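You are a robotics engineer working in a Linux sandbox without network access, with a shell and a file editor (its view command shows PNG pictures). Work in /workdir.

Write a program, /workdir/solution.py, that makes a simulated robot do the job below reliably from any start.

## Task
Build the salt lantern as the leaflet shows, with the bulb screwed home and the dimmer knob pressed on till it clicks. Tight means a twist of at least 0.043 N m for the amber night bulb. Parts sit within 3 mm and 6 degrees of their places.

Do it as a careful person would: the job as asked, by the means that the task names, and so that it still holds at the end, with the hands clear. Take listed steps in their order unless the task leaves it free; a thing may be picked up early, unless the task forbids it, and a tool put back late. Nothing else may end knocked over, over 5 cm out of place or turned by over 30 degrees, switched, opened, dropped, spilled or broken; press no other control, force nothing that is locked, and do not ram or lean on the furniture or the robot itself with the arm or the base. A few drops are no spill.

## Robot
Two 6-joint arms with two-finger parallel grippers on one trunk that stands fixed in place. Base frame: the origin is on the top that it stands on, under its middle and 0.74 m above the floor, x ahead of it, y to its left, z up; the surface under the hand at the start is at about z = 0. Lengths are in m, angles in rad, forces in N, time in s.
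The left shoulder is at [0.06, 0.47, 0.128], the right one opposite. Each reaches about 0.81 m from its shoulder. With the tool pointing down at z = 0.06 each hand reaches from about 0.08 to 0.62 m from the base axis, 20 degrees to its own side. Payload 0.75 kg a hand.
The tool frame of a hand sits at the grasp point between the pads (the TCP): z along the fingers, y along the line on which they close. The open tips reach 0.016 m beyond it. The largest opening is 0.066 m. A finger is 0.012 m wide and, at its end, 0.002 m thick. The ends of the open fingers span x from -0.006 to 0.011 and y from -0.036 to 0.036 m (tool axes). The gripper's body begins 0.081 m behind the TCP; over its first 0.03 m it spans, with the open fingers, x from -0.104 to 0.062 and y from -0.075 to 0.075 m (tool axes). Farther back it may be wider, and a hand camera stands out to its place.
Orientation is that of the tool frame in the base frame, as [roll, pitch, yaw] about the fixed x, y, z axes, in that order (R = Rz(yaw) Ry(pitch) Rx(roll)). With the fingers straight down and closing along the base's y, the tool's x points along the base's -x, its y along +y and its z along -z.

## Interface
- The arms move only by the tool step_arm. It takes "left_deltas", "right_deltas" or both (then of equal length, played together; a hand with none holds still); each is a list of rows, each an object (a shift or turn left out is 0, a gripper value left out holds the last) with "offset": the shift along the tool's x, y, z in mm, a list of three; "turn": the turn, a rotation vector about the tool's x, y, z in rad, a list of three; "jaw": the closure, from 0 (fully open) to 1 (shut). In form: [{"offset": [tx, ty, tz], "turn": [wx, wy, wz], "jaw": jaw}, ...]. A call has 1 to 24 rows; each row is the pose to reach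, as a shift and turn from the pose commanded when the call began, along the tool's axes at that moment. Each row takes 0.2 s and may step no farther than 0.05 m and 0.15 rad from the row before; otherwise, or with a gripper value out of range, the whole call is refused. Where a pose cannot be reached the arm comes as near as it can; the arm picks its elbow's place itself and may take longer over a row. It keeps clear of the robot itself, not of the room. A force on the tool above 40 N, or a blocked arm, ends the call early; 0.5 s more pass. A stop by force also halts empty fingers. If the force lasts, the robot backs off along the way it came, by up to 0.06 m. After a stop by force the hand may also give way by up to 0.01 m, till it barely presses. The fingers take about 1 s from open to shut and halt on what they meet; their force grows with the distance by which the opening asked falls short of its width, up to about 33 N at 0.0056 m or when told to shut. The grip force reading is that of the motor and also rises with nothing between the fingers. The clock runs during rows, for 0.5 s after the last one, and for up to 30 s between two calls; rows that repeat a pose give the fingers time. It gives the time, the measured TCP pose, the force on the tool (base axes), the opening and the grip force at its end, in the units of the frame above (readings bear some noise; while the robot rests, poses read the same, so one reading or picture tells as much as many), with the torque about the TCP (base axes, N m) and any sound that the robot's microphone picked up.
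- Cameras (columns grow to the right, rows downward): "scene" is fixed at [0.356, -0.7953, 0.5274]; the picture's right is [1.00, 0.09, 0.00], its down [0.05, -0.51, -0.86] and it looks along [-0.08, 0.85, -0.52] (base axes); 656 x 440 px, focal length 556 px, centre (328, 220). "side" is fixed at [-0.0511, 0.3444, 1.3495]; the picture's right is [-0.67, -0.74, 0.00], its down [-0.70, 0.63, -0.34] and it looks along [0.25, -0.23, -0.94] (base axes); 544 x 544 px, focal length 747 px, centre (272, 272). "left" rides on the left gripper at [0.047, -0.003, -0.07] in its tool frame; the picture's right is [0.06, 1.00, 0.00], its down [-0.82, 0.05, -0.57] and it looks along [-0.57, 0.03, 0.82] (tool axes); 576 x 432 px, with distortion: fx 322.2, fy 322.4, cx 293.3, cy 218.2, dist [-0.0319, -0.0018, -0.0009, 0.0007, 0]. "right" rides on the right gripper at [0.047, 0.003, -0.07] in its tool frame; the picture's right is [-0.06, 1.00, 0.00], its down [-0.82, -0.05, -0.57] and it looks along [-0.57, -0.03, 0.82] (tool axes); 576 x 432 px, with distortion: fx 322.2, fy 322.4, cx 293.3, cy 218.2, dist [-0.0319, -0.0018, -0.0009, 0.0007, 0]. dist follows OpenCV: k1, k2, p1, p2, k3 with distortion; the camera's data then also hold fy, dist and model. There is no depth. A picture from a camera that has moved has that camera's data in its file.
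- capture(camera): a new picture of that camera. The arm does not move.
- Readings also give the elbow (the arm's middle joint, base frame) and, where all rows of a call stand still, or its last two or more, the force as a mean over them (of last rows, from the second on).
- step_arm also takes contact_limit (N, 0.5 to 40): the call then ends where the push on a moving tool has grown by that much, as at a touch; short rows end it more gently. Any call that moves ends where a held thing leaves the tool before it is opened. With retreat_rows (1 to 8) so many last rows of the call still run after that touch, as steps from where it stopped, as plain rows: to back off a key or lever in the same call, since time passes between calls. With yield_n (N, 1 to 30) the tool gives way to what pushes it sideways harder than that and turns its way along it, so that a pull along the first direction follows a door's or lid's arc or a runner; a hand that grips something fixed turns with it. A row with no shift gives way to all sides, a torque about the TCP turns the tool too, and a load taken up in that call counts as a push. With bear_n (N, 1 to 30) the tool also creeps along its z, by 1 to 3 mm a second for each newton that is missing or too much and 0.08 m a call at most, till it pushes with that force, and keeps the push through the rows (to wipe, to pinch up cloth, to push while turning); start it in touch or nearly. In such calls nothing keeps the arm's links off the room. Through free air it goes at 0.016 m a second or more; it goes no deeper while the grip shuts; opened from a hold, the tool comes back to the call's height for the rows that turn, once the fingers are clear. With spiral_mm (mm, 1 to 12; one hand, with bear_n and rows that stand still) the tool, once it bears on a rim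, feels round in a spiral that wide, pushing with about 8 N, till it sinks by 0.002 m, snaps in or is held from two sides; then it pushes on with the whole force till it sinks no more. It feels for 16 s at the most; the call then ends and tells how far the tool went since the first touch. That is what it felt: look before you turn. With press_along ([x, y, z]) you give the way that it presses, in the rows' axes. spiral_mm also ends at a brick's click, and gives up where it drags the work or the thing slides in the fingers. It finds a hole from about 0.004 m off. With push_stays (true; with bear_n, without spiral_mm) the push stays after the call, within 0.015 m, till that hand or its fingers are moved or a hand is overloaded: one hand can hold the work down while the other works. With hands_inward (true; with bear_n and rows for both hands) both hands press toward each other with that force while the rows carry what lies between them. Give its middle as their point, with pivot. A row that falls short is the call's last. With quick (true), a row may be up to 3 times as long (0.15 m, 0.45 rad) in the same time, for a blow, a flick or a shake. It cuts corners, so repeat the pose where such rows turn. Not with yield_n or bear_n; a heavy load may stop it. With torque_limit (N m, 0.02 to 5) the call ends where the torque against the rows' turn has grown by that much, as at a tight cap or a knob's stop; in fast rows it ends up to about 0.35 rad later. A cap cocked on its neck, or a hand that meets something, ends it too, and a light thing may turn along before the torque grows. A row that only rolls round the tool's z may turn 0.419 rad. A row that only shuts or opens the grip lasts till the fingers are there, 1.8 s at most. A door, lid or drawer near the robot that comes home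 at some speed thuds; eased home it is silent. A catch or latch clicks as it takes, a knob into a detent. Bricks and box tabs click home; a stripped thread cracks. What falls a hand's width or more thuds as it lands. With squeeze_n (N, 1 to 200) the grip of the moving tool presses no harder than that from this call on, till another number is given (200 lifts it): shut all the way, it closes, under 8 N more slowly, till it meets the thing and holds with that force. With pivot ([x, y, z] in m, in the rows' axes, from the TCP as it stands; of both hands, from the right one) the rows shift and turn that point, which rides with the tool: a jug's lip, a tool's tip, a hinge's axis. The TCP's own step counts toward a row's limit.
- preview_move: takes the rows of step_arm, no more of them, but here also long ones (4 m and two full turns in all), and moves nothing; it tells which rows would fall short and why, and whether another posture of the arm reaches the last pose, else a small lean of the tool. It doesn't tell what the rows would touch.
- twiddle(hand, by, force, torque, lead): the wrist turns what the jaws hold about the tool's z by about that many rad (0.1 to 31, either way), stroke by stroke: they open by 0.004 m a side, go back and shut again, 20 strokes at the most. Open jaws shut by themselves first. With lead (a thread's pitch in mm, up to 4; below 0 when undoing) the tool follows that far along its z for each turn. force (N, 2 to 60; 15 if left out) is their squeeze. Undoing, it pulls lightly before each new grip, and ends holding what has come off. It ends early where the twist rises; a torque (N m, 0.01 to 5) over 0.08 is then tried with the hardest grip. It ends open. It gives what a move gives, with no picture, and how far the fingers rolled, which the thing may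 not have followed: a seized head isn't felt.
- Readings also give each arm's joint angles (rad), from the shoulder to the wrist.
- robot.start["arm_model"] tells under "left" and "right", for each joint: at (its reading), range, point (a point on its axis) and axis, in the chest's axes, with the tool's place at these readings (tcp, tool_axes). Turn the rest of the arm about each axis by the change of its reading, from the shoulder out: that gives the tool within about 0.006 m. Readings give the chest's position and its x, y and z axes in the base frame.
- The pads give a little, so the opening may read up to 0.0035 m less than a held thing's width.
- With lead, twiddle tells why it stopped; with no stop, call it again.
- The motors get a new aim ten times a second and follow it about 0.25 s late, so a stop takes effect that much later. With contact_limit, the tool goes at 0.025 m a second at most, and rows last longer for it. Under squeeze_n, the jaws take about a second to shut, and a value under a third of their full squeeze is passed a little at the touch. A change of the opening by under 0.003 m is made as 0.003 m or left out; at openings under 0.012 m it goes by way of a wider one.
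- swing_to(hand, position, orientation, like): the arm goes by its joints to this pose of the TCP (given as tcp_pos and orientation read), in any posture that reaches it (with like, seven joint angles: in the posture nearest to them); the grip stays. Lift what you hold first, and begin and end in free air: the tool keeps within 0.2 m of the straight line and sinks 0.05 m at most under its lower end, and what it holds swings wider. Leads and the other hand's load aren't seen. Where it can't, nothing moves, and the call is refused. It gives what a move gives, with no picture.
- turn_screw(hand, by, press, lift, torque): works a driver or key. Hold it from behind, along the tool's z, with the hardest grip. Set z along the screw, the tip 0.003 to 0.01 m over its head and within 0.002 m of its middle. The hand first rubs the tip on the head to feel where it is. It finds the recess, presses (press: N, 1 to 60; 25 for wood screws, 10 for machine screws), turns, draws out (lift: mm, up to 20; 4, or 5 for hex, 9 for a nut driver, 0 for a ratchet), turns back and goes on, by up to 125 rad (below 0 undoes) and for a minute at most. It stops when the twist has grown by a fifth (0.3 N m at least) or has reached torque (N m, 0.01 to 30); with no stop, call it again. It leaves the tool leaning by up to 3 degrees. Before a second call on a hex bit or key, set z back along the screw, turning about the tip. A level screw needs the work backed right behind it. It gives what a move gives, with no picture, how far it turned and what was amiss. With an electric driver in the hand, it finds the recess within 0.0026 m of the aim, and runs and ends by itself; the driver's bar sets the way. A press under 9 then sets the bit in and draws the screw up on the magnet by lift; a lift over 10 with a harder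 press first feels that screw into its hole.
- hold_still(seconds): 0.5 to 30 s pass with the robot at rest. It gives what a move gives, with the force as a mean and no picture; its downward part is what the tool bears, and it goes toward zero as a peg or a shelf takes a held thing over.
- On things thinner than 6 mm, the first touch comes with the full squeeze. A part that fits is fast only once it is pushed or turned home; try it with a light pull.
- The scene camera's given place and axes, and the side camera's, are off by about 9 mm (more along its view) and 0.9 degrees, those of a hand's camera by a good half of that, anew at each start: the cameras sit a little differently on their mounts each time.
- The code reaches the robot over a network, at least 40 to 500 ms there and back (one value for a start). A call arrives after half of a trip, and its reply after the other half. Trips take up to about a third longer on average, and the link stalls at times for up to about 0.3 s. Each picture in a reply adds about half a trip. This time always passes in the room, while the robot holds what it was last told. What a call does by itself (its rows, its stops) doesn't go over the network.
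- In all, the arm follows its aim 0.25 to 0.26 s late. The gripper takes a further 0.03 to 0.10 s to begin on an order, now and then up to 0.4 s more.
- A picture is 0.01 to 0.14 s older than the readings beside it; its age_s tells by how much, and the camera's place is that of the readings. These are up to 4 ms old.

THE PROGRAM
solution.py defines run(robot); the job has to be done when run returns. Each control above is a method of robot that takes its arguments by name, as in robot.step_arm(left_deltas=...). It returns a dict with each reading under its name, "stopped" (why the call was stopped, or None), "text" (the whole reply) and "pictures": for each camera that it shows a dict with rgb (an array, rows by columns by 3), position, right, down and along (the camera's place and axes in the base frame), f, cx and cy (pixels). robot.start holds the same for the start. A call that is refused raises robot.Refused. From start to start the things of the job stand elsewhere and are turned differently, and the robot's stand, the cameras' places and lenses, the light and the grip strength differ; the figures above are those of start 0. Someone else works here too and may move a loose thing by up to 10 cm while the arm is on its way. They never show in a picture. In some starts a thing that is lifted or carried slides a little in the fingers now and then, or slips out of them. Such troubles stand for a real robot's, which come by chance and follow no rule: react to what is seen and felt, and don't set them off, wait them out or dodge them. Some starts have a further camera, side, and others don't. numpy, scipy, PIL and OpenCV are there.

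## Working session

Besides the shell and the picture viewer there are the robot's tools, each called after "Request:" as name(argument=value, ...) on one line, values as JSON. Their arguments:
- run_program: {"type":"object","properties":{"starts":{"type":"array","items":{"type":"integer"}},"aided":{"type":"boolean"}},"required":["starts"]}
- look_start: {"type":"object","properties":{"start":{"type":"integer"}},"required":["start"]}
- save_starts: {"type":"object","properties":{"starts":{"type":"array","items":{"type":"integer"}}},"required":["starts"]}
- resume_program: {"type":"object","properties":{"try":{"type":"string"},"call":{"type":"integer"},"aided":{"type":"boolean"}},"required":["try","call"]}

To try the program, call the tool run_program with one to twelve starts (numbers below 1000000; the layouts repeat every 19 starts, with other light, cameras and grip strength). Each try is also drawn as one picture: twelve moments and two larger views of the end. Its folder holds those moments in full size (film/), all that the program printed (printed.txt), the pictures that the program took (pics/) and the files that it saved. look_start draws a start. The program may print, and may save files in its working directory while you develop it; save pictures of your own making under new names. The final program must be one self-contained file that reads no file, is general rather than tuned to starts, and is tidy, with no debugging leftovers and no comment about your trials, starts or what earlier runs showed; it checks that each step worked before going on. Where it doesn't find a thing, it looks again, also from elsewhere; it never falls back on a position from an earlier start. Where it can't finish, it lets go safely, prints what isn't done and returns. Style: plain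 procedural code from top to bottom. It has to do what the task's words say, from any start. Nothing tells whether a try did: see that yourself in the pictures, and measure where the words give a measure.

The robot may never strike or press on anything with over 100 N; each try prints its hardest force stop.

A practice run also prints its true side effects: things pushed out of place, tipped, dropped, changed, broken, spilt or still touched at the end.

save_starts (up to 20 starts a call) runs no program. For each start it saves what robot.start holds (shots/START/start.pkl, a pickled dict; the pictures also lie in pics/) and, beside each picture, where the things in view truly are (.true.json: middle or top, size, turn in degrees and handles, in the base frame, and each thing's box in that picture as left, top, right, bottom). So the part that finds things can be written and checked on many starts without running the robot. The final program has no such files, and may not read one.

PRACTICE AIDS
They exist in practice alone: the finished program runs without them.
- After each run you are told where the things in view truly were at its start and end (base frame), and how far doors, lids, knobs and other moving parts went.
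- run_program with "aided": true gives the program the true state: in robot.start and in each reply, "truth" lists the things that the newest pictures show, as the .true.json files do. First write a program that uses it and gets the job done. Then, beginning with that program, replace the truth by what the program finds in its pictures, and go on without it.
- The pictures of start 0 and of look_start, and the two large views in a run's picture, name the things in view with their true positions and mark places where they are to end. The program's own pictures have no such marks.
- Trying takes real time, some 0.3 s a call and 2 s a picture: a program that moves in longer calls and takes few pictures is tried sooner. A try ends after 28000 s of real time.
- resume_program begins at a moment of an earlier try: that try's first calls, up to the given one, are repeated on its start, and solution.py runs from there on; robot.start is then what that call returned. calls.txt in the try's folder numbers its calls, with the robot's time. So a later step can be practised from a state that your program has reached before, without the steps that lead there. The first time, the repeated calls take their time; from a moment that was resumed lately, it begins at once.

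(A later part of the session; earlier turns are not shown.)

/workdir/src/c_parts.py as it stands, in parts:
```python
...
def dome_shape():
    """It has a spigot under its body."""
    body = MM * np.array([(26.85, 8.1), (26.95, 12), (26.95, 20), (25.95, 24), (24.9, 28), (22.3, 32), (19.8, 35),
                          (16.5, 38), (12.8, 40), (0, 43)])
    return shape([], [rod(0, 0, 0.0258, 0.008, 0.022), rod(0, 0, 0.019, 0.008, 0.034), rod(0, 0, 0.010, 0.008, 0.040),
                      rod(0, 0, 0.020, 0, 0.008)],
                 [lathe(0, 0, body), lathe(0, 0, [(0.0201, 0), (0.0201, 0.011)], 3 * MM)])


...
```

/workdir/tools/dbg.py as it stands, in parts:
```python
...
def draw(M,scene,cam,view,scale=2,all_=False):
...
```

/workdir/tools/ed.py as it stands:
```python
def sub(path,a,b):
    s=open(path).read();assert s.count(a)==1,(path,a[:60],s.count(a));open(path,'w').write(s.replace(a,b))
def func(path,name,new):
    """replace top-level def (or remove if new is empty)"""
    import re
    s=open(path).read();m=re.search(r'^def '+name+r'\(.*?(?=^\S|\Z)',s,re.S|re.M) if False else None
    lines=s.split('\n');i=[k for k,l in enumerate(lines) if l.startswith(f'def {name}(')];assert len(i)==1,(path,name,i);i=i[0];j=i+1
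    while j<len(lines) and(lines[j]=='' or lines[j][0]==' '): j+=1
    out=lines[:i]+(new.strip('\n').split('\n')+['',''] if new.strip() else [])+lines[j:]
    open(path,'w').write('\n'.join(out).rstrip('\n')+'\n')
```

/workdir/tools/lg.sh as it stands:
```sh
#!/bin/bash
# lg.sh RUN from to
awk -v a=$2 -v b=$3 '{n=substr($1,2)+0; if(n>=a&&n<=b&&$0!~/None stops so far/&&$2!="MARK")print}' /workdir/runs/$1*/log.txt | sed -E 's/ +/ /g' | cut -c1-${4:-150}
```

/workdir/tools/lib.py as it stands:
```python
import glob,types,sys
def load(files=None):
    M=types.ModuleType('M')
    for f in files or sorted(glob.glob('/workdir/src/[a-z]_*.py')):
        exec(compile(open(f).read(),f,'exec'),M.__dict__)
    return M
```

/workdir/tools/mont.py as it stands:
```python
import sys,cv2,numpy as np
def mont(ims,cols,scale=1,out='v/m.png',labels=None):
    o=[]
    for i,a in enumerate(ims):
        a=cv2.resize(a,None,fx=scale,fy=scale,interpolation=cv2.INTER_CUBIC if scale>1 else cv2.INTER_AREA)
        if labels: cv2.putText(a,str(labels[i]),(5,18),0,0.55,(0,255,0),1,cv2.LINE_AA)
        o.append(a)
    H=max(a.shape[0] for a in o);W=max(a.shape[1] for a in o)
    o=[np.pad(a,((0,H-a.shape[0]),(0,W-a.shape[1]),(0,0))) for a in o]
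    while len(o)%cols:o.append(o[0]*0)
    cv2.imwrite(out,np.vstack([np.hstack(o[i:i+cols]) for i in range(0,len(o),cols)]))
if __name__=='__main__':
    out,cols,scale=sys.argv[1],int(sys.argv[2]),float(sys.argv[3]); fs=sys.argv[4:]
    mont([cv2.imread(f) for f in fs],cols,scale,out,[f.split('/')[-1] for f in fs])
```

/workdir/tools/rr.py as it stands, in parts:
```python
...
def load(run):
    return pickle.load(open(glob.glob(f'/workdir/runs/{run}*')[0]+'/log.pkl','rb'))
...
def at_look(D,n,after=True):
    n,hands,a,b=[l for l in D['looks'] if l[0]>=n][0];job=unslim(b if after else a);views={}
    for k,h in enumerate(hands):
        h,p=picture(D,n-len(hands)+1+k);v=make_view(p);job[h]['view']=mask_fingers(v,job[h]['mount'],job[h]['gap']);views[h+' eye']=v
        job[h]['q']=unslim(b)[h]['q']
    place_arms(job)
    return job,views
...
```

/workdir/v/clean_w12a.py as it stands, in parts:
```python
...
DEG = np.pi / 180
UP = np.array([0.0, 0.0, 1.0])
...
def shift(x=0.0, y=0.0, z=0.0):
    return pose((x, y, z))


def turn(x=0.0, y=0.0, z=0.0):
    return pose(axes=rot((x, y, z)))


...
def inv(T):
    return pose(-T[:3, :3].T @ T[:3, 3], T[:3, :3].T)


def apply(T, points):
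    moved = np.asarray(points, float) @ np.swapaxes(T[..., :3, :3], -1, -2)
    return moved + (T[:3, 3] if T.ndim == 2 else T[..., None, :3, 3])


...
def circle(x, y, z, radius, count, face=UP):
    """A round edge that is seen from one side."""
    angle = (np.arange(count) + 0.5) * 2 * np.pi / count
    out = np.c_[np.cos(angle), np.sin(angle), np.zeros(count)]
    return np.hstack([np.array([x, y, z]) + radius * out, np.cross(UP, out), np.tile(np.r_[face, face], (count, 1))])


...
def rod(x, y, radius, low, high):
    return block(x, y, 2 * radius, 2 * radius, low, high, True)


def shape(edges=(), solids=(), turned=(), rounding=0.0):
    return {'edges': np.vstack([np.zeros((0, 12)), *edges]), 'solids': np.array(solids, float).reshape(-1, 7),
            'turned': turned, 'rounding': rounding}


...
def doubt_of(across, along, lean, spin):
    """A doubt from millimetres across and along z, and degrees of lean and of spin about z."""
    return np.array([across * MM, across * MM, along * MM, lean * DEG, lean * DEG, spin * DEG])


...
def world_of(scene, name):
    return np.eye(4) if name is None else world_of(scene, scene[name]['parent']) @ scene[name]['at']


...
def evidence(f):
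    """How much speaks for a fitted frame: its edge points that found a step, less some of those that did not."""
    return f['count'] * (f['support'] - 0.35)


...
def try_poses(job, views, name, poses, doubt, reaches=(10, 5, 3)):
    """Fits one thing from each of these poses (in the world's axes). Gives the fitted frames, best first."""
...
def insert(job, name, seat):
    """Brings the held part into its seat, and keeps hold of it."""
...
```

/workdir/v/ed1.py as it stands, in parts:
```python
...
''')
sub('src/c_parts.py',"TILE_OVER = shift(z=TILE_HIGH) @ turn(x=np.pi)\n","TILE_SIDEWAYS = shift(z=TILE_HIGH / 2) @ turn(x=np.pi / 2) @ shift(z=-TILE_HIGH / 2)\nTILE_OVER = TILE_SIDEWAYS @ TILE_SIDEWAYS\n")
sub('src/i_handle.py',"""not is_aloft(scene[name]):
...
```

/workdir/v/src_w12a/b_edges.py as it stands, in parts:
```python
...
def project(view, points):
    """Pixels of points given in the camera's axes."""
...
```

```bash
cd /workdir && python3 tools/rr.py 040_start219 519 524 538 553 610 630 -c 4 -s 0.85 && python3 - <<'EOF'
import sys;sys.path.insert(0,'/workdir/tools')
from rr import *
D=load('040_start219')
for c in D['calls']:
    if c[0]>=484 and c[3].get('truth') and c[1]=='capture':
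        t=[t for t in c[3]['truth'] if 'dome' in t['name']]
        if t: print(c[0],np.round(np.array(t[0]['centre'])*1e3),t[0]['yaw'],t[0]['tilt'],end=' | ')
print([ (k,v) for k,v in t[0].items()])
EOF
```

```text
484 [ 207. -366.   27.] 171.0 0 | 486 [ 207. -366.   27.] 171.0 0 | 491 [ 208. -365.   58.] 172.0 0 | 496 [ 214. -363.   27.] 174.0 0 | 498 [ 214. -363.   27.] 174.0 0 | 501 [ 214. -363.   27.] 174.0 0 | 504 [ 214. -363.   27.] 174.0 0 | 506 [ 214. -363.   27.] 174.0 0 | 511 [ 215. -363.   57.] 174.0 0 | 516 [ 301. -106.   35.] 132.0 163 | 518 [ 301. -106.   35.] 132.0 163 | 521 [ 301. -106.   35.] 132.0 163 | 524 [ 301. -106.   35.] 132.0 163 | 526 [ 301. -106.   35.] 132.0 163 | 531 [ 300. -107.   59.] 132.0 163 | 537 [304.   3. 166.] 63.0 149 | 538 [304.   3. 166.] 63.0 149 | 541 [302.   1. 174.] 56.0 173 | 542 [302.   1. 174.] 56.0 173 | 546 [ 229. -255.   56.] 160.0 171 | 553 [ 231. -258.   27.] 161.0 180 | 555 [ 231. -258.   27.] 161.0 180 | 560 [ 230. -256.   57.] 161.0 176 | 566 [306.  11. 182.] 41.0 173 | 567 [306.  11. 182.] 41.0 173 | 571 [306.   6. 169.] 33.0 139 | 572 [306.   6. 169.] 33.0 139 | 576 [307.   3. 172.] 20.0 116 | 577 [307.   4. 172.] 20.0 116 | 580 [ 211. -107.  197.] 66.0 116 | 584 [ 212. -106.  197.] 66.0 116 | 586 [ 212. -106.  197.] 66.0 116 | 592 [ 214. -110.  197.] -22.0 133 | 596 [ 214. -110.  195.] -22.0 133 | 598 [ 214. -110.  194.] -22.0 133 | 603 [ 215. -254.   61.] 130.0 169 | 610 [ 215. -252.   27.] 129.0 172 | 612 [ 215. -252.   27.] 129.0 172 | 615 [ 215. -252.   27.] 129.0 172 | 619 [ 215. -252.   27.] 129.0 172 | 621 [ 215. -252.   27.] 129.0 172 | 624 [ 215. -252.   27.] 129.0 172 | 628 [ 215. -252.   27.] 129.0 172 | 630 [ 215. -252.   27.] 129.0 172 | [('name', 'salt dome'), ('centre', [0.215, -0.252, 0.027]), ('size',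 [0.054, 0.054, 0.042]), ('yaw', 129.0), ('tilt', 172), ('foot_top_z', [0.001, 0.054])]
```

View /workdir/v/a.png

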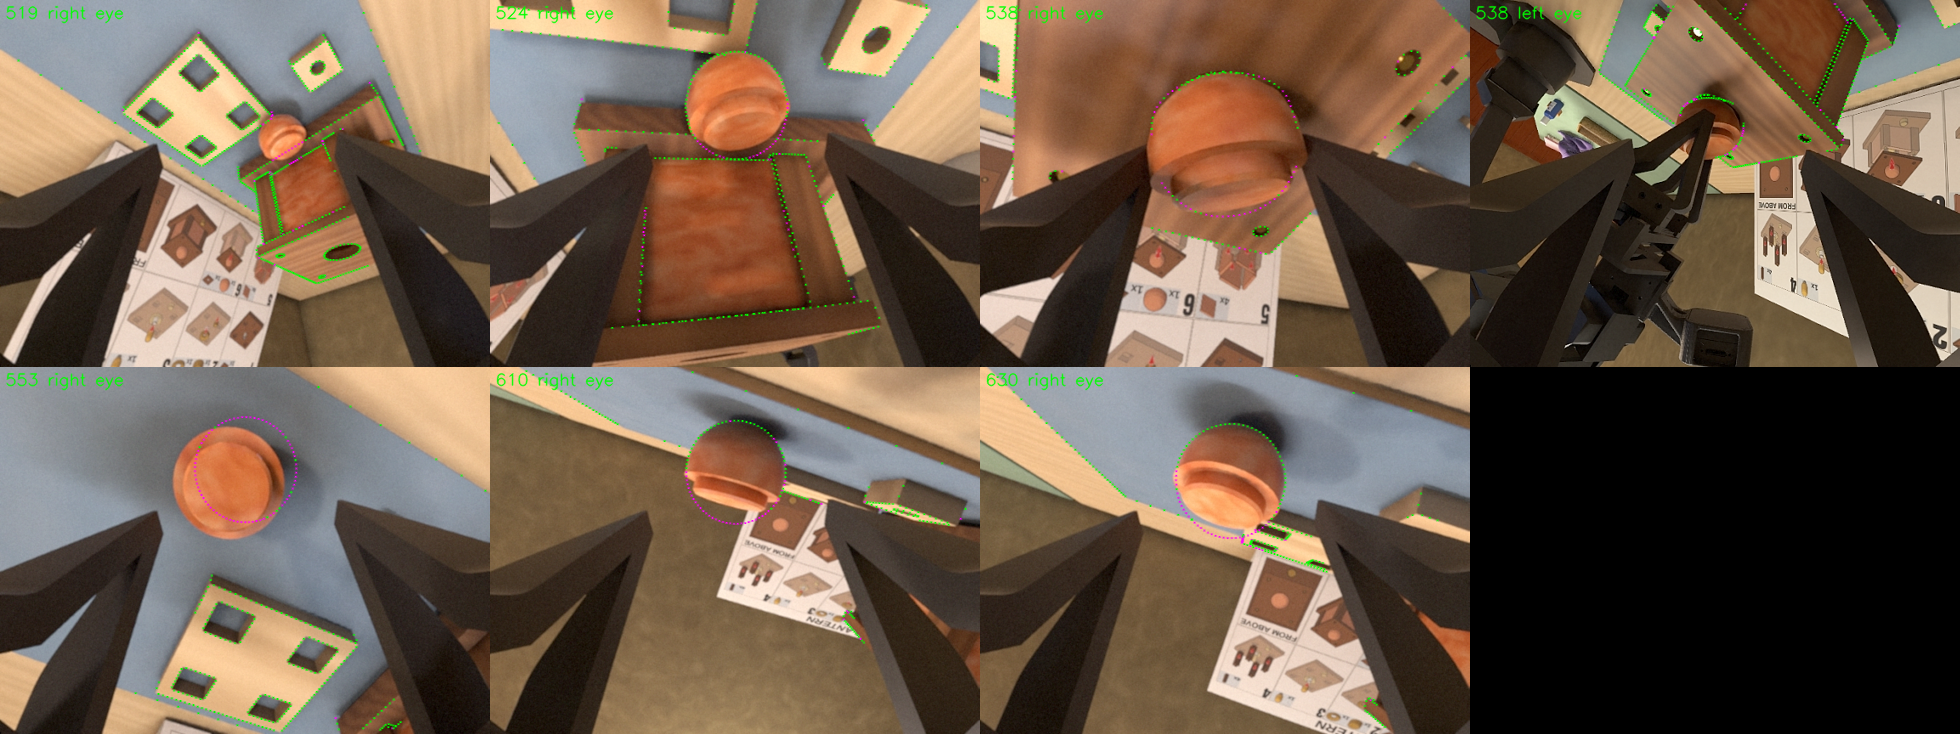

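```bash
cd /workdir && sed -n 1,215p src/b_edges.py
```

```text
# ---------------------------------------------------------------- shapes: edges to look for, solids that hide them

def edge(a, b, face, other, step=2.5 * MM):
    """Rows of point, tangent and the normals of the two faces that meet there."""
    a, b = np.asarray(a, float), np.asarray(b, float)
    count = int(np.clip(np.linalg.norm(b - a) / step + 0.37, 2, 40))
    part = (np.arange(count)[:, None] + 0.75) / (count + 0.5)
    return np.hstack([a + part * (b - a), np.tile(np.r_[unit(b - a), face, other], (count, 1))])


def rectangle(x, y, wide, deep):
    return [(x + sx * wide / 2, y + sy * deep / 2) for sx, sy in ((-1, -1), (1, -1), (1, 1), (-1, 1))]


def prism(outline, low, high, step=2.5 * MM, foot=True):
    """The edges of an upright prism whose outline runs anticlockwise."""
    ring = np.array([(x, y, 0.0) for x, y in outline])
    out = unit(np.cross(np.roll(ring, -1, 0) - ring, UP))
    rows = []
    for i, (a, b) in enumerate(zip(ring, np.roll(ring, -1, 0))):
        rows.append(edge(a + high * UP, b + high * UP, UP, out[i], step))
        if foot:
            rows.append(edge(a + low * UP, b + low * UP, -UP, out[i], step))
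        if np.cross(out[i - 1], out[i])[2] > 0:
            rows.append(edge(a + low * UP, a + high * UP, out[i - 1], out[i], 1.6 * step))
    return np.vstack(rows)


def pit(outline, z, step=2.5 * MM):
    """The rim of a hole with straight sides."""
    ring = np.array([(x, y, z) for x, y in outline])
    return np.vstack([edge(a, b, UP, UP, step) for a, b in zip(ring, np.roll(ring, -1, 0))])


def circle(x, y, z, radius, count, face=UP):
    """A round edge that is seen from one side."""
    angle = (np.arange(count) + 0.5) * 2 * np.pi / count
    out = np.c_[np.cos(angle), np.sin(angle), np.zeros(count)]
    return np.hstack([np.array([x, y, z]) + radius * out, np.cross(UP, out), np.tile(np.r_[face, face], (count, 1))])


def lathe(x, y, profile, step=2 * MM):
    """A convex turned body, given as (radius, z): its corners and the spacing of the points on its contour."""
    angle = np.arange(48) * np.pi / 24
    return np.vstack([np.c_[x + r * np.cos(angle), y + r * np.sin(angle), np.full(48, z)] for r, z in profile]), step


def block(x, y, wide, deep, low, high, round_=False):
    return (x, y, (low + high) / 2, wide / 2, deep / 2, (high - low) / 2, round_)


def rod(x, y, radius, low, high):
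    return block(x, y, 2 * radius, 2 * radius, low, high, True)


def shape(edges=(), solids=(), turned=(), rounding=0.0):
    return {'edges': np.vstack([np.zeros((0, 12)), *edges]), 'solids': np.array(solids, float).reshape(-1, 7),
            'turned': turned, 'rounding': rounding}


def outline_of(form, eye):
    """The points and tangents of a shape's edges and contours that face an eye, in the shape's axes."""
    rows = form['edges']
    ray = unit(eye - rows[:, :3])
    a, b = (ray * rows[:, 6:9]).sum(1), (ray * rows[:, 9:12]).sum(1)
    low, high = np.minimum(a, b), np.maximum(a, b)
    out, grazed = rows[:, 6:9] + rows[:, 9:12], unit(np.cross(rows[:, 3:6], ray))
    bulge = np.where(low[:, None] > 0, unit(out), grazed * np.sign((grazed * out).sum(1))[:, None])
    keep = (high > 0.04) & ~((low > 0) & (low < 0.09))
    points, tangents = [(rows[:, :3] + form['rounding'] * (bulge - out))[keep]], [rows[keep, 3:6]]
    for corners, step in form['turned']:
        ahead = corners.mean(0) - eye
        side = unit(np.cross(ahead, (0.31, 0.53, 0.79)))
        plane = (corners - eye) @ np.column_stack([side, unit(np.cross(ahead, side))])
        plane *= ahead @ ahead / np.maximum((corners - eye) @ ahead, 1e-6)[:, None]
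        hull = cv2.convexHull(np.float32(plane / MM), returnPoints=False).ravel()
        hull = np.r_[hull, hull[0]]
        run = np.r_[0, np.cumsum(np.linalg.norm(np.diff(plane[hull], axis=0), axis=1))]
        at = np.linspace(0, run[-1], int(np.clip(run[-1] / step, 8, 200)), endpoint=False) + step / 3
        points.append(np.column_stack([np.interp(at, run, corners[hull, k]) for k in range(3)]))
        tangents.append(unit(np.diff(corners[hull], axis=0))[np.minimum(np.searchsorted(run, at), len(run) - 1) - 1])
    return np.vstack(points), np.vstack(tangents)


def hidden_by(solids, points, eye, grow):
    """Which of the lines from the points to the eye cross one of the solids."""
    if not len(solids) or not len(points):
        return np.zeros(len(points), bool)
    start = points[:, None, :] - solids[None, :, :3]
    way = (eye - points)[:, None, :] + 1e-12
    half = np.maximum(solids[None, :, 3:6] + grow, 1e-5)
    t0, t1 = (-half - start) / way, (half - start) / way
    enter, leave = np.minimum(t0, t1).max(2), np.maximum(t0, t1).min(2)
    a = (way[..., :2] ** 2).sum(2)
    b = (way[..., :2] * start[..., :2]).sum(2)
    root = b * b - a * ((start[..., :2] ** 2).sum(2) - half[..., 0] ** 2)
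    width = np.sqrt(np.maximum(root, 0))
    is_round = solids[None, :, 6] > 0
    enter = np.where(is_round, np.maximum(enter, (-b - width) / a), enter)
    leave = np.where(is_round, np.minimum(leave, (-b + width) / a), leave)
    return (np.maximum(enter, 0) < np.minimum(leave, 1)).any(1)


# ---------------------------------------------------------------- pictures

def make_view(picture):
    rgb = np.asarray(picture['rgb'])
    image = cv2.GaussianBlur(rgb.astype(np.float32), (0, 0), 0.6)
    axes = np.column_stack([picture['right'], picture['down'], picture['along']]).astype(float)
    u, _, v = np.linalg.svd(axes)
    return {'rgb': rgb, 'image': image, 'given': pose(picture['position'], u @ v),
            'focal': np.array([picture['f'], picture.get('fy', picture['f'])], float),
            'centre': np.array([picture['cx'], picture['cy']], float) - 0.5,
            'dist': np.asarray(picture.get('dist', np.zeros(5)), float),
            'blind': np.zeros(rgb.shape[:2], np.uint8)}


def project(view, points):
    """Pixels of points given in the camera's axes."""
    xy = points[..., :2] / np.maximum(points[..., 2:], 1e-3)
    k1, k2, p1, p2, k3 = view['dist'][:5]
    x, y = xy[..., 0], xy[..., 1]
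    r2 = np.minimum(x * x + y * y, 2.0)
    gain = 1 + r2 * (k1 + r2 * (k2 + r2 * k3))
    bent = np.stack([x * gain + 2 * p1 * x * y + p2 * (r2 + 2 * x * x),
                     y * gain + 2 * p2 * x * y + p1 * (r2 + 2 * y * y)], -1)
    return bent * view['focal'] + view['centre']


def rays(view, pixels):
    """Directions, in the camera's axes and at depth one, of pixels."""
    pixels = np.asarray(pixels, float)
    out = np.concatenate([(pixels - view['centre']) / view['focal'], np.ones(pixels.shape[:-1] + (1,))], -1)
    for _ in range(4):
        out[..., :2] += (pixels - project(view, out)) / view['focal']
    return out


def on_level(view, camera, pixels, z):
    way = rays(view, pixels) @ camera[:3, :3].T
    return camera[:3, 3] + way * ((z - camera[2, 3]) / np.minimum(way[..., 2:], -1e-3))


def in_sight(view, pixels, border=4):
    high, wide = view['blind'].shape
    x, y = np.rint(np.clip(pixels[..., 0], -9, 9999)).astype(int), np.rint(np.clip(pixels[..., 1], -9, 9999)).astype(int)
    inside = (x >= border) & (x < wide - border) & (y >= border) & (y < high - border)
    return inside & (view['blind'][np.clip(y, 0, high - 1), np.clip(x, 0, wide - 1)] == 0)


def sample(image, pixels):
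    grid = pixels.astype(np.float32).reshape(len(pixels), -1, 2)
    values = cv2.remap(image, grid[..., 0], grid[..., 1], cv2.INTER_LINEAR, borderMode=cv2.BORDER_REPLICATE)
    return values.reshape(pixels.shape[:-1] + image.shape[2:])


def edge_peaks(view, pixels, normals, reach):
    """Across each expected edge: the offsets of the colour steps within reach, and how clear each is."""
    steps = np.arange(-reach - 2, reach + 3)
    along = np.c_[-normals[:, 1], normals[:, 0]]
    grid = (pixels[:, None, None] + steps[None, :, None, None] * normals[:, None, None]
            + np.array([-1.5, 0, 1.5])[None, None, :, None] * along[:, None, None])
    colours = sample(view['image'], grid)
    line = colours.mean(2)
    across = np.linalg.norm(line[:, 2:] - line[:, :-2], axis=2) / 2
    sideways = np.linalg.norm(colours[:, 1:-1, 2] - colours[:, 1:-1, 0], axis=2) / 3
    before, here, after = across[:, :-2], across[:, 1:-1], across[:, 2:]
    offsets = steps[2:-2] + np.clip(0.5 * (before - after) / np.minimum(before - 2 * here + after, -1e-6), -0.5, 0.5)
    contrast = np.maximum(here - 1.2, 0) / (line[:, 2:-2].mean(2) + 40)
    clear = contrast ** 2 / (contrast ** 2 + 0.04 ** 2) * np.exp(-(sideways[:, 1:-1] / (0.5 * here + 0.5)) ** 2)
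    clear = clear * ((here >= before) & (here > after))
    best = np.argsort(-clear, axis=1)[:, :5]
    return np.take_along_axis(offsets, best, 1), np.take_along_axis(clear, best, 1)


# ---------------------------------------------------------------- fitting shapes to pictures
# A scene maps names to frames. A frame has a pose 'at' in its parent's axes, an expected pose 'guess',
# the doubt of that guess along and about its own axes (0 holds it), and perhaps a shape.

def frame(at, doubt=0.0, form=None, parent=None, use=1.0):
    return {'at': at.copy(), 'guess': at.copy(), 'doubt': np.zeros(6) + doubt, 'form': form,
            'parent': parent, 'use': use}


def doubt_of(across, along, lean, spin):
    """A doubt from millimetres across and along z, and degrees of lean and of spin about z."""
    return np.array([across * MM, across * MM, along * MM, lean * DEG, lean * DEG, spin * DEG])


def chain(scene, name):
    return [] if name is None else [name] + chain(scene, scene[name]['parent'])


def world_of(scene, name):
    return np.eye(4) if name is None else world_of(scene, scene[name]['parent']) @ scene[name]['at']


def visible_edges(scene, camera_name, view):
    """For each shape in use: its unhidden edge points (own axes), their pixels and normals in the picture."""
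    camera = world_of(scene, camera_name)
    things = {n: inv(camera) @ world_of(scene, n) for n, f in scene.items()
              if f['form'] is not None and n not in chain(scene, camera_name)}
    backs = {n: inv(T) for n, T in things.items()}
    found = {}
    for name, T in things.items():
        if not scene[name]['use'] or scene[name].get('only in', camera_name) != camera_name:
            continue
        points, tangents = outline_of(scene[name]['form'], backs[name][:3, 3])
        seen = apply(T, points)
        pixels = project(view, seen)
        way = project(view, apply(T, points + tangents * 1e-4)) - pixels
        keep = (seen[:, 2] > 0.02) & in_sight(view, pixels)
        keep &= np.linalg.norm(way, axis=1) * seen[:, 2] / view['focal'][0] > 0.12e-4
        for other, back in backs.items():
            if keep.any():
```

```bash
cd /workdir && n=$(grep "BUILT roof" runs/040_start215/log.txt | sed 's/\].*//;s/\[//'); bash tools/lg.sh 040_start215 $n 640 150 | grep -v "carry off"; python3 - <<'EOF'
import sys;sys.path.insert(0,'/workdir/tools')
from rr import *
D=load('040_start215')
for c in D['calls']:
    if c[0]>=484 and c[3].get('truth') and c[1]=='capture':
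        t=[t for t in c[3]['truth'] if 'dome' in t['name']]
        if t: print(c[0],np.round(np.array(t[0]['centre'])*1e3),t[0]['tilt'],end=' | ')
EOF
echo; grep -n "twiddle\|   bulb\|truth\|SETBACK" runs/040_start220/log.txt | cut -c1-220
```

```text
[481] BUILT roof 0 [ 0.5 -0.1 0.8 0. 0.2 -0. ] 0.91/304
[482] PICK dome right tilt 20 z 18
[485] eye dome [-0.7 -0. 0.4 1.9 -0.2 0. ] 1.00/79
[487] eye dome [ 0.3 0.8 0.1 3.3 -1.6 0. ] 1.00/79
[489] eye dome [ 0. 0.4 0.1 1.4 -0.2 -0. ] 0.99/79
[492] got [-0.3 0. 0.8] F [ 1.5 -0. 9.2] gap 53.0
[494] look off slip [-0.8 -0.1 -0.1 -3. 10.3 -2.3] 0.92/59
[497] look off slip [-0.4 0. -0.6 -3.8 7.8 -3.1] 0.95/60
[497] PICK dome left tilt -120 z 18
[501] eye dome [ 2.3 -0.5 0.4 -2.3 -3. 0. ] 0.87/79
[503] eye dome [ 0.1 -0.2 -0.1 -2.1 -0.3 0. ] 0.89/83
[506] got [-1.6 0. -2.5] F [-0.6 -0.1 2.4] gap 52.3
[509] look off slip [ 0. 0. 0.7 -1.4 9.7 -1.6] 0.75/102
[514] look ('left',) [False] dome:0.70/101
[514] look off slip [ 0.1 0. 0.6 -1.4 9.7 -1.6] 0.70/101
[514] PICK dome right tilt 20 z 18
[518] eye dome [-0.9 -0.2 -0.4 -0.1 -0. 0. ] 0.95/65
[520] eye dome [-0.1 -0.3 -0.8 -0. -0. -0. ] 0.97/65
[523] got [-0. 0. -1.5] F [-1.4 -6.2 -0.1] gap 53.5
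[526] look off slip [-0.2 0.6 1. -3.3 3.2 -3.8] 0.92/60
[536] look off [ 2.3 -0.2 -3.8 1.1 -3.8 -0.7] slip [-0.3 0.6 1.1 -4.4 0. -3.1] 0.73/129
[540] look off [ 1.8 0.1 -2.5 1. -2.4 1.8] slip [-0.3 0.7 1.2 -4.7 -2.4 -4.9] 0.78/133
[544] look off [-0.8 -0.5 -0.2 2.7 3. 0.1] slip [-0.2 0.6 1. -7.2 1. -6.4] 0.76/132
[547] look off [-0.9 0.3 9.9 -0.1 -0.3 0.2] slip [-0.3 0.6 1.1 -7.4 -0.3 -6.6] 0.76/131
[547] ENTER dome False -2.88
[550] look off [-0.5 1.1 20.6 4. 0.7 0.9] slip [ -0.3 0.6 1. -10.9 0.9 -8.4] 0.82/132
[550] SETBACK dome the dome has swung in the fingers
[557] look ('right',) [False] dome:0.97/62
[557] look off slip [ -0.1 0.7 0.8 -10.5 -0.2 -8. ] 0.97/62
[557] PICK dome left tilt -105 z 18
[561] eye dome [ 0.5 -1.8 -2.8 -0.3 0.2 0. ] 0.72/69
[563] eye dome [ 0.1 -1. -0.5 -3.7 0.6 0. ] 0.76/74
[566] got [ 0.2 0. -1.7] F [ 0.8 -3.2 6.3] gap 52.8
[569] look off slip [-1.5 -0.1 3.3 -0.2 24.8 2.4] 0.87/100
[574] look ('left',) [False] dome:0.88/102
[574] look off slip [-1.5 -0.1 3.3 -2.7 24.4 4.4] 0.88/102
[574] PICK dome right tilt 20 z 18
[578] eye dome [0.9 0.4 0.2 0.1 0. 0. ] 0.97/70
[580] eye dome [ 0. 0.3 -0.2 0.3 0.2 0. ] 0.97/70
[583] got [-0.5 0. -0.9] F [-1.6 -4.7 0. ] gap 53.0
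[586] look off slip [-0.4 -0.2 0.7 -0.4 2.8 -1.1] 0.93/60
[595] look off [-0.6 -0.4 1.7 0.5 0.2 -0.1] slip [-0.5 -0.1 0.8 -0.2 2.4 -1.1] 0.96/132
[598] look ('right', 'left') [False, True] board:1.00/31 post3:0.77/65 plinth:0.96/72 dome:0.96/94 knob:0.53/17
[598] look off [-0.5 -0.4 0.5 -1. 1. 0.3] slip [-0.5 -0.1 0.9 -0.9 1.6 -1.6] 0.96/94
[598] ENTER dome True 6.54
[601] look ('right', 'left') [False, True] board:1.00/32 post3:0.77/65 plinth:0.97/71 dome:0.96/111 knob:0.60/15
[601] look off [ 0.9 0.3 2.8 1.6 -0.8 0. ] slip [-0.5 -0. 0.8 0.5 2. -1.3] 0.96/111
[605] BUILT dome 0 [ 0.7 -0.1 0.3 0.1 0.2 0. ] 0.97/128
[609] END cpu 100.34
485 [ 194. -256.   25.] 13 | 487 [ 194. -256.   25.] 13 | 489 [ 194. -256.   25.] 13 | 494 [ 195. -256.   53.] 13 | 497 [ 210. -102.  140.] 90 | 501 [ 211. -102.  140.] 90 | 503 [ 211. -101.  140.] 91 | 509 [ 212. -101.  138.] 91 | 514 [204. 105. 202.] 33 | 518 [204. 105. 201.] 33 | 520 [204. 105. 201.] 33 | 526 [206. 107. 200.] 32 | 535 [351.  51. 174.] 22 | 536 [351.  51. 174.] 22 | 539 [351.  50. 176.] 22 | 540 [351.  50. 176.] 22 | 543 [350.  51. 178.] 23 | 544 [350.  51. 178.] 23 | 546 [353.  52. 173.] 24 | 547 [353.  52. 173.] 24 | 549 [352.  52. 184.] 24 | 550 [352.  52. 184.] 24 | 557 [ 207. -102.  137.] 115 | 561 [ 207. -102.  137.] 115 | 563 [ 207. -102.  136.] 115 | 569 [ 207. -102.  131.] 115 | 574 [205. 104. 204.] 42 | 578 [205. 105. 203.] 42 | 580 [204. 105. 203.] 42 | 586 [205. 106. 202.] 42 | 594 [351.  51. 180.] 5 | 595 [351.  51. 180.] 5 | 597 [350.  52. 164.] 2 | 598 [350.  52. 164.] 2 | 600 [351.  53. 164.] 2 | 601 [351.  53. 164.] 2 | 604 [351.  53. 163.] 0 | 605 [351.  53. 163.] 0 | 
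72:[154] SAYS twiddle None fingers rolled: 6.283 | strokes: 3
76:[174] SAYS twiddle None fingers rolled: 4.992 | strokes: 3
78:[179]    bulb [0.1 2.1 0.1]
79:[179]    truth [([0.306, 0.001, 0.08], -151.0, 0)]
80:[179] SETBACK tightening the bulb the bulb is not screwed home
83:[190] SAYS twiddle the twist at the wrist rose to the torque asked for fingers rolled: 4.206 | strokes: 4 | stopped: the twist at the wrist rose to the torque asked for
84:[191] SAYS twiddle the twist at the wrist rose to the torque asked for fingers rolled: 0.0 | strokes: 2 | stopped: the twist at the wrist rose to the torque asked for
86:[197]    bulb [0.1 0.5 0.1]
87:[197]    truth [([0.306, 0.001, 0.078], -39.0, 0)]
88:[197] SETBACK tightening the bulb the bulb is not screwed home
91:[207] SAYS twiddle the twist at the wrist rose to the torque asked for fingers rolled: 0.0 | strokes: 2 | stopped: the twist at the wrist rose to the torque asked for
92:[208] SAYS twiddle the twist at the wrist rose to the torque asked for fingers rolled: 0.0 | strokes: 2 | stopped: the twist at the wrist rose to the torque asked for
94:[213]    bulb [0.1 0.6 0.1]
95:[213]    truth [([0.306, 0.001, 0.078], -39.0, 0)]
```

```bash
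cd /workdir && cat > v/ed2.py <<'EOF'
import sys;sys.path.insert(0,'tools')
from ed import *
sub('src/c_parts.py',"""    return shape([], [rod(0, 0, 0.0258, 0.008, 0.022), rod(0, 0, 0.019, 0.008, 0.034), rod(0, 0, 0.010, 0.008, 0.040),
                      rod(0, 0, 0.020, 0, 0.008)],""","""    return shape([circle(0, 0, 0.0081, 0.02685, 50, -UP), circle(0, 0, 0, 0.0201, 40, -UP)],
                 [rod(0, 0, 0.0258, 0.008, 0.022), rod(0, 0, 0.019, 0.008, 0.034), rod(0, 0, 0.010, 0.008, 0.040),
                  rod(0, 0, 0.020, 0, 0.008)],""")
EOF
python3 v/ed2.py; cat > tools/t_dome.py <<'EOF'
import sys;sys.path.insert(0,'/workdir/tools')
from rr import *
import time
ATT=[shift(z=0.016)@turn(z=k*2*np.pi/n)@turn(y=t*DEG)@shift(z=-0.016) for t,n in ((25,6),(50,8),(80,10),(110,10),(140,8),(165,4),(180,1)) for k in range(n)]
tilt=lambda T:np.degrees(np.arccos(np.clip(T[2,2],-1,1)))
for run in sys.argv[1:]:
    D=load(run);mk=pickle.load(open(f'/workdir/runs/{run}/marks.pkl','rb'))
    n0=min(n for k,(n,b) in mk.items() if k=='roof in')+6
    for l in D['looks']:
        if l[0]<n0: continue
        job,views=at_look(D,l[0]);t=time.time();name='dome'
        if 'dome' not in job['scene'] or job['scene']['dome']['count']<40: continue
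        tr=[t_ for c in D['calls'] if l[0]-1<=c[0]<=l[0] for t_ in c[3].get('truth',[]) if 'dome' in t_['name']]
        at=world_of(job['scene'],name);par=world_of(job['scene'],job['scene'][name]['parent'])
        same=try_poses(job,views,name,[at],doubt_of(3,3,8,0),(10,6,3))[0]
        others=try_poses(job,views,name,[at@a for a in ATT],doubt_of(4,4,12,0),(10,6,3));other=others[0]
        print(run[-3:],l[0],len(views),job['scene'][name]['parent'][:5],'true',tr[0]['tilt'] if tr else None,f"| was {tilt(at):.0f} | same {tilt(par@same['at']):.0f} {same['support']:.2f}/{same['count']} e{evidence(same):.0f} | other {tilt(par@other['at']):.0f} {other['support']:.2f}/{other['count']} e{evidence(other):.0f}",round(time.time()-t,1))
EOF
(python3 tools/t_dome.py 040_start219 > v/o1.txt & python3 tools/t_dome.py 040_start215 > v/o2.txt & python3 tools/t_dome.py 040_start212 040_start213 > v/o3.txt & python3 tools/t_dome.py 040_start216 040_start218 > v/o4.txt; wait); cat v/o1.txt v/o2.txt v/o3.txt v/o4.txt
```

```text
219 484 1 board true 0 | was 1 | same 3 1.00/80 e52 | other 175 0.76/228 e94 1.8
219 486 1 board true 0 | was 1 | same 4 1.00/79 e51 | other 173 0.74/218 e85 1.9
219 491 1 right true 0 | was 2 | same 7 1.00/60 e39 | other 166 0.70/195 e69 1.8
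219 504 1 board true 0 | was 2 | same 4 1.00/80 e52 | other 172 0.76/214 e87 1.8
219 506 1 board true 0 | was 2 | same 2 1.00/78 e51 | other 175 0.75/229 e91 1.8
219 511 1 right true 0 | was 1 | same 1 1.00/62 e40 | other 168 0.67/198 e64 1.7
219 524 1 board true 163 | was 12 | same 16 0.74/81 e32 | other 174 0.73/169 e64 2.1
219 526 1 board true 163 | was 13 | same 12 0.67/81 e26 | other 174 0.64/185 e54 2.0
219 531 1 right true 163 | was 16 | same 17 0.58/62 e14 | other 119 0.65/81 e25 1.9
219 538 2 right true 149 | was 22 | same 22 0.57/136 e29 | other 160 0.51/198 e32 3.4
219 542 2 right true 173 | was 3 | same 13 0.53/158 e29 | other 48 0.57/142 e31 3.6
219 546 1 right true 171 | was 4 | same 4 0.60/89 e22 | other 99 0.48/189 e24 2.1
219 553 1 board true 180 | was 0 | same 2 0.10/80 e-20 | other 56 0.30/96 e-5 2.0
219 555 1 board true 180 | was 2 | same 8 0.72/79 e29 | other 146 0.64/210 e60 2.1
219 560 1 right true 176 | was 7 | same 8 0.92/59 e33 | other 170 0.70/169 e60 2.0
219 567 2 right true 173 | was 31 | same 31 0.57/138 e30 | other 175 0.90/230 e126 3.9
219 572 2 right true 139 | was 20 | same 21 0.63/141 e40 | other 143 0.79/254 e111 3.7
219 577 2 right true 116 | was 12 | same 13 0.65/158 e47 | other 119 0.84/243 e119 3.4
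219 580 1 right true 116 | was 42 | same 40 0.72/72 e27 | other 119 0.98/172 e108 1.5
219 584 1 board true 116 | was 43 | same 54 0.58/76 e17 | other 116 0.86/139 e71 1.2
219 586 1 board true 116 | was 44 | same 48 0.61/75 e20 | other 116 0.87/143 e75 0.9
219 592 1 right true 133 | was 34 | same 34 0.81/73 e33 | other 137 0.93/173 e100 0.8
219 596 1 board true 133 | was 34 | same 34 0.63/79 e22 | other 133 0.82/140 e66 0.9
219 598 1 board true 133 | was 35 | same 32 0.62/77 e21 | other 133 0.86/141 e72 1.0
219 603 1 right true 169 | was 86 | same 86 0.82/73 e34 | other 167 0.96/169 e103 0.9
219 610 1 board true 172 | was 86 | same 90 0.52/79 e13 | other 172 0.87/151 e79 0.9
219 612 1 board true 172 | was 86 | same 87 0.49/78 e11 | other 171 0.90/114 e63 1.0
219 615 1 board true 172 | was 88 | same 75 0.73/96 e36 | other 162 0.96/206 e126 1.0
219 619 1 board true 172 | was 88 | same 88 0.54/80 e15 | other 171 0.88/151 e80 0.9
219 621 1 board true 172 | was 88 | same 88 0.54/79 e15 | other 171 0.89/110 e60 0.9
219 624 1 board true 172 | was 85 | same 83 0.68/96 e31 | other 175 0.90/221 e121 0.9
219 628 1 board true 172 | was 86 | same 86 0.56/81 e17 | other 172 0.89/159 e86 1.0
219 630 1 board true 172 | was 86 | same 79 0.72/80 e30 | other 172 0.87/158 e82 0.9
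215 485 1 board true 13 | was 14 | same 13 0.99/79 e50 | other 172 0.74/215 e85 1.9
215 487 1 board true 13 | was 16 | same 16 1.00/79 e51 | other 172 0.78/219 e93 1.9
215 489 1 board true 13 | was 17 | same 18 0.97/78 e49 | other 169 0.76/221 e90 1.9
215 494 1 right true 13 | was 10 | same 9 0.92/61 e35 | other 174 0.61/179 e47 1.7
215 497 1 right true 90 | was 100 | same 100 0.98/60 e38 | other 87 0.63/198 e56 1.7
215 501 1 board true 90 | was 98 | same 99 0.72/157 e58 | other 111 0.61/178 e47 1.8
215 503 1 board true 91 | was 96 | same 93 0.73/155 e59 | other 112 0.66/193 e59 1.6
215 509 1 left true 91 | was 106 | same 104 0.62/154 e42 | other 90 0.77/119 e50 1.8
215 514 1 left true 33 | was 45 | same 43 0.61/158 e41 | other 34 0.78/118 e51 2.2
215 518 1 board true 33 | was 45 | same 43 0.97/66 e41 | other 146 0.71/197 e71 2.0
215 520 1 board true 33 | was 44 | same 44 0.97/65 e40 | other 147 0.67/196 e63 2.0
215 526 1 right true 32 | was 47 | same 48 0.85/61 e31 | other 129 0.59/196 e46 2.0
215 536 2 right true 22 | was 2 | same 3 0.74/131 e51 | other 20 0.94/121 e72 3.6
215 540 2 right true 22 | was 1 | same 2 0.78/134 e58 | other 24 0.77/131 e55 3.6
215 544 2 right true 23 | was 5 | same 5 0.74/133 e51 | other 24 0.94/114 e67 3.8
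215 547 2 right true 24 | was 0 | same 2 0.76/131 e53 | other 29 0.78/156 e67 3.4
215 550 2 right true 24 | was 4 | same 4 0.79/134 e59 | other 23 0.92/145 e82 3.6
215 557 1 right true 115 | was 88 | same 88 0.97/61 e38 | other 89 0.62/184 e50 1.6
215 561 1 board true 115 | was 88 | same 92 0.62/147 e40 | other 113 0.93/165 e95 1.3
215 563 1 board true 115 | was 91 | same 95 0.71/149 e54 | other 113 0.92/173 e99 1.5
215 569 1 left true 115 | was 116 | same 117 0.89/177 e96 | other 117 0.77/179 e75 0.9
215 574 1 left true 42 | was 44 | same 44 0.89/178 e97 | other 41 0.76/178 e74 0.9
215 578 1 board true 42 | was 44 | same 43 0.99/70 e45 | other 135 0.69/212 e72 1.0
215 580 1 board true 42 | was 44 | same 42 0.99/68 e43 | other 149 0.68/206 e69 0.9
215 586 1 right true 42 | was 43 | same 44 0.97/60 e37 | other 145 0.69/177 e60 0.8
215 595 2 right true 5 | was 3 | same 4 0.96/132 e81 | other 8 0.85/134 e67 1.6
215 598 2 right true 2 | was 1 | same 5 0.96/117 e71 | other 15 0.86/114 e58 1.6
215 601 2 right true 2 | was 2 | same 5 0.96/109 e67 | other 7 0.92/106 e60 1.8
215 605 2 plint true 0 | was 0 | same 1 0.98/143 e90 | other 171 0.63/342 e96 1.8
212 495 1 board true 0 | was 1 | same 2 1.00/80 e52 | other 173 0.74/228 e88 1.9
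212 497 1 board true 0 | was 1 | same 2 1.00/78 e51 | other 177 0.77/230 e96 1.9
212 502 1 right true 0 | was 2 | same 4 1.00/60 e39 | other 173 0.70/196 e69 1.8
212 509 2 right true 2 | was 3 | same 2 0.94/130 e76 | other 14 0.84/135 e67 3.3
212 512 2 right true 1 | was 0 | same 2 0.92/113 e64 | other 179 0.59/266 e63 3.3
212 515 2 right true 2 | was 1 | same 2 0.92/112 e64 | other 177 0.59/263 e62 3.5
212 519 2 plint true 0 | was 0 | same 4 0.94/131 e77 | other 167 0.61/340 e90 3.9
213 497 1 board true 0 | was 0 | same 1 1.00/80 e52 | other 172 0.76/209 e86 2.1
213 499 1 board true 0 | was 0 | same 1 1.00/79 e51 | other 174 0.77/213 e90 2.1
213 504 1 right true 0 | was 2 | same 2 1.00/58 e38 | other 172 0.68/191 e63 2.1
213 511 2 right true 2 | was 2 | same 3 0.94/136 e80 | other 168 0.64/222 e63 3.8
213 514 2 right true 1 | was 0 | same 2 0.92/121 e69 | other 177 0.60/274 e68 3.7
213 517 2 right true 1 | was 1 | same 4 0.93/121 e71 | other 178 0.61/276 e70 3.7
213 521 2 plint true 0 | was 0 | same 2 0.92/131 e75 | other 172 0.59/338 e83 3.8
216 511 1 board true 0 | was 1 | same 2 0.01/80 e-27 | other 25 0.04/82 e-26 2.0
216 513 1 board true 0 | was 1 | same 3 0.01/83 e-28 | other 81 0.02/66 e-22 1.8
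216 516 1 board true 0 | was 0 | same 1 1.00/79 e51 | other 150 0.78/212 e91 1.8
216 518 1 board true 0 | was 0 | same 1 1.00/78 e51 | other 164 0.72/231 e85 1.9
216 523 1 right true 1 | was 1 | same 2 1.00/62 e40 | other 179 0.69/197 e67 1.9
216 530 2 right true 5 | was 4 | same 4 0.95/150 e90 | other 13 0.87/143 e75 3.6
216 533 2 right true 1 | was 4 | same 5 0.95/107 e65 | other 18 0.94/114 e67 3.8
216 536 2 right true 2 | was 1 | same 2 0.96/110 e68 | other 15 0.96/116 e70 3.9
216 540 2 plint true 0 | was 1 | same 1 0.96/158 e97 | other 158 0.63/287 e82 3.6
218 556 1 board true 0 | was 1 | same 4 1.00/80 e52 | other 171 0.76/215 e88 2.1
218 558 1 board true 0 | was 1 | same 2 1.00/78 e51 | other 172 0.76/217 e88 2.1
218 563 1 right true 0 | was 1 | same 1 0.98/61 e39 | other 161 0.68/200 e65 1.9
218 570 2 right true 4 | was 2 | same 3 0.93/138 e81 | other 13 0.83/138 e66 3.8
218 573 2 right true 2 | was 4 | same 5 0.90/97 e53 | other 142 0.57/265 e57 3.7
218 576 2 right true 5 | was 4 | same 4 0.95/120 e72 | other 41 0.93/96 e55 3.6
218 580 2 plint true 0 | was 1 | same 2 0.94/133 e78 | other 144 0.59/350 e83 3.0
```

```bash
cd /workdir && sed -n 215,330p src/b_edges.py; cat > tools/t_dome2.py <<'EOF'
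import sys;sys.path.insert(0,'/workdir/tools')
from rr import *
ATT=[shift(z=0.016)@turn(z=k*2*np.pi/n)@turn(y=t*DEG)@shift(z=-0.016) for t,n in ((25,6),(50,8),(80,10),(110,10),(140,8),(165,4),(180,1)) for k in range(n)]
ims=[];lab=[]
for run,n in (('040_start219',524),('040_start219',526),('040_start219',531),('040_start219',555),('040_start219',560),('040_start219',610),('040_start215',501),('040_start219',486)):
    D=load(run);job,views=at_look(D,n);at=world_of(job['scene'],'dome')
    fs=try_poses(job,views,'dome',[at@a for a in ATT],doubt_of(4,4,12,0),(10,6,3));f=max(fs,key=lambda f:f['count']*(f['support']-0.6))
    job['scene']['dome']['at']=f['at']
    e,v=list(views.items())[0];a=dbg.draw(M,job['scene'],e,v,2.2)
    c=project(v,apply(inv(world_of(job['scene'],e))@world_of(job['scene'],'dome'),(0,0,0.016)))*2.2;x,y=int(max(c[0]-230,0)),int(max(c[1]-230,0))
    ims.append(a[y:y+460,x:x+460]);lab.append(f"{n} {f['support']:.2f}/{f['count']}")
mont(ims,4,1,'v/a.png',lab)
EOF
python3 tools/t_dome2.py
```

```text
            if keep.any():
                keep[keep] = ~hidden_by(scene[other]['form']['solids'], apply(back, seen[keep]), back[:3, 3],
                                        -0.3 * MM if other == name else -0.1 * MM)
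        if keep.any():
            way = unit(way[keep])
            found[name] = (points[keep], pixels[keep], np.c_[way[:, 1], -way[:, 0]])
    return found


def match(scene, views, reach):
    pairs = []
    for camera_name, view in views.items():
        for name, (points, pixels, normals) in visible_edges(scene, camera_name, view).items():
            offsets, clear = edge_peaks(view, pixels, normals, reach)
            pairs.append({'camera': camera_name, 'name': name, 'points': points, 'normals': normals,
                          'steps': (pixels * normals).sum(1)[:, None] + offsets, 'clear': clear})
    return pairs


def misfit(scene, views, pair, blur):
    """Per edge point: how far the likeliest colour step lies from it, and the belief in that step."""
    camera = world_of(scene, pair['camera'])
    spots = apply(world_of(scene, pair['name']), pair['points'])
    seen = apply(inv(camera), spots)
    gaps = pair['steps'] - (project(views[pair['camera']], seen) * pair['normals']).sum(1)[:, None]
    odds = pair['clear'] * np.exp(-0.5 * (gaps / blur) ** 2)
    total = odds.sum(1)
    return (odds * gaps).sum(1) / (total + 1e-9), total / (total + 0.15), spots, seen, camera


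def fit(scene, views, reaches=(8, 4, 3)):
    """Moves the doubted frames till their shapes' edges lie on the colour steps of the pictures.
    Leaves in each frame its 'support' (the share of its edge points that found a step), the 'count' of
    these points and the 'spread' (covariance) that is left."""
    free = [n for n, f in scene.items() if f['doubt'].any()]
    slot = {n: slice(6 * i, 6 * i + 6) for i, n in enumerate(free)}
    stiffness = np.concatenate([1 / np.maximum(scene[n]['doubt'], 1e-7) ** 2 for n in free] + [np.zeros(0)])
    normal, pairs = np.diag(stiffness), []
    for reach in reaches:
        pairs = match(scene, views, reach)
        for blur in np.geomspace(reach / 2, max(0.8, reach / 5), 4) if free else ():
            normal = np.diag(stiffness)
            pull = -stiffness * np.concatenate([six_of(inv(scene[n]['guess']) @ scene[n]['at']) for n in free])
            frames = {n: world_of(scene, n) for n in free}
            for pair in pairs:
                gap, belief, spots, seen, camera = misfit(scene, views, pair, blur)
                slope = pair['normals'] * views[pair['camera']]['focal'] / seen[:, 2:]
                slope = np.c_[slope, -(slope * seen[:, :2]).sum(1) / seen[:, 2]] @ camera[:3, :3].T
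                rows = np.zeros((len(gap), len(stiffness)))
                for sign, end in ((1, pair['name']), (-1, pair['camera'])):
                    for n in chain(scene, end):
                        if n in slot:
                            R, origin = frames[n][:3, :3], frames[n][:3, 3]
                            rows[:, slot[n]] += sign * np.hstack([slope @ R, np.cross(spots - origin, slope) @ R])
                weight = belief * scene[pair['name']]['use'] / (0.7 + 0.5 * blur) ** 2
                normal += rows.T @ (rows * weight[:, None])
                pull += rows.T @ (weight * gap)
            step = np.linalg.solve(normal, pull)
            for n in free:
                scene[n]['at'] = scene[n]['at'] @ nudge(step[slot[n]])
    spread = np.linalg.inv(normal) if free else None
    for name, f in scene.items():
        beliefs = [misfit(scene, views, p, 0.9)[1] for p in pairs if name in (p['name'], p['camera'])]
        beliefs = np.concatenate(beliefs + [np.zeros(0)])
        f['count'] = len(beliefs)
        f['support'] = float((beliefs > 0.5).mean()) if len(beliefs) else 0.0
        f['spread'] = spread[slot[name], slot[name]] if name in slot else np.zeros((6, 6))


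def edge_maps(view, slack):
    """For eight directions, a picture of how clear an edge of that direction lies within slack pixels."""
    key = ('maps', slack)
    if key not in view:
        smooth = cv2.GaussianBlur(view['image'], (0, 0), 0.8)
        dx, dy = cv2.Sobel(smooth, cv2.CV_32F, 1, 0) / 8, cv2.Sobel(smooth, cv2.CV_32F, 0, 1) / 8
        xx, yy, xy = (dx * dx).sum(2), (dy * dy).sum(2), (dx * dy).sum(2)
        contrast = np.maximum(np.sqrt(xx + yy) - 1, 0) / (smooth.mean(2) + 40)
        clear = contrast ** 2 / (contrast ** 2 + 0.05 ** 2) * (view['blind'] == 0)
        angle = 0.5 * np.arctan2(2 * xy, xx - yy)
        maps = []
        for k in range(8):
            layer = (clear * np.exp(-(wrap(angle - k * np.pi / 8, np.pi) / 0.3) ** 2)).astype(np.float32)
            layer = cv2.dilate(layer, np.ones((slack | 1, slack | 1), np.uint8))
            layer = cv2.GaussianBlur(layer, (0, 0), 0.4 * slack)
            layer -= cv2.blur(layer, (8 * slack + 15, 8 * slack + 15))
            layer[view['blind'] > 0] = 0
            maps.append(np.pad(layer[1:-1, 1:-1], 1))
        view[key] = np.array(maps)
    return view[key]


def edge_score(view, pixels, normals, slack):
    """The mean clearness of edges at the pixels, over the last axis of points."""
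    maps = edge_maps(view, slack)
    bins = np.rint(np.arctan2(normals[..., 1], normals[..., 0]) / (np.pi / 8)).astype(int) % 8
    x = np.clip(pixels[..., 0] + 0.5, 0, maps.shape[2] - 1).astype(int)
    y = np.clip(pixels[..., 1] + 0.5, 0, maps.shape[1] - 1).astype(int)
    return maps[bins, y, x].mean(-1)


def best_few(scores, places, apart, count):
    """The indices of the highest scores whose places lie apart."""
    scores, picks = scores.astype(float), []
    while len(picks) < count and np.isfinite(scores.max()):
        picks.append(int(scores.argmax()))
        scores[np.linalg.norm(places - places[picks[-1]], axis=1) < apart] = -np.inf
    return picks


def camera_guesses(scene, camera_name, view, span, roll, stray=0.0, count=5):
    """Moves of a camera that lay the scene's edges on those of its picture: turns by up to span pixels and roll,
    and shifts by the stray."""
    found = visible_edges(scene, camera_name, view)
    if not found:
        return np.eye(4)[None]
    back = inv(world_of(scene, camera_name))
```

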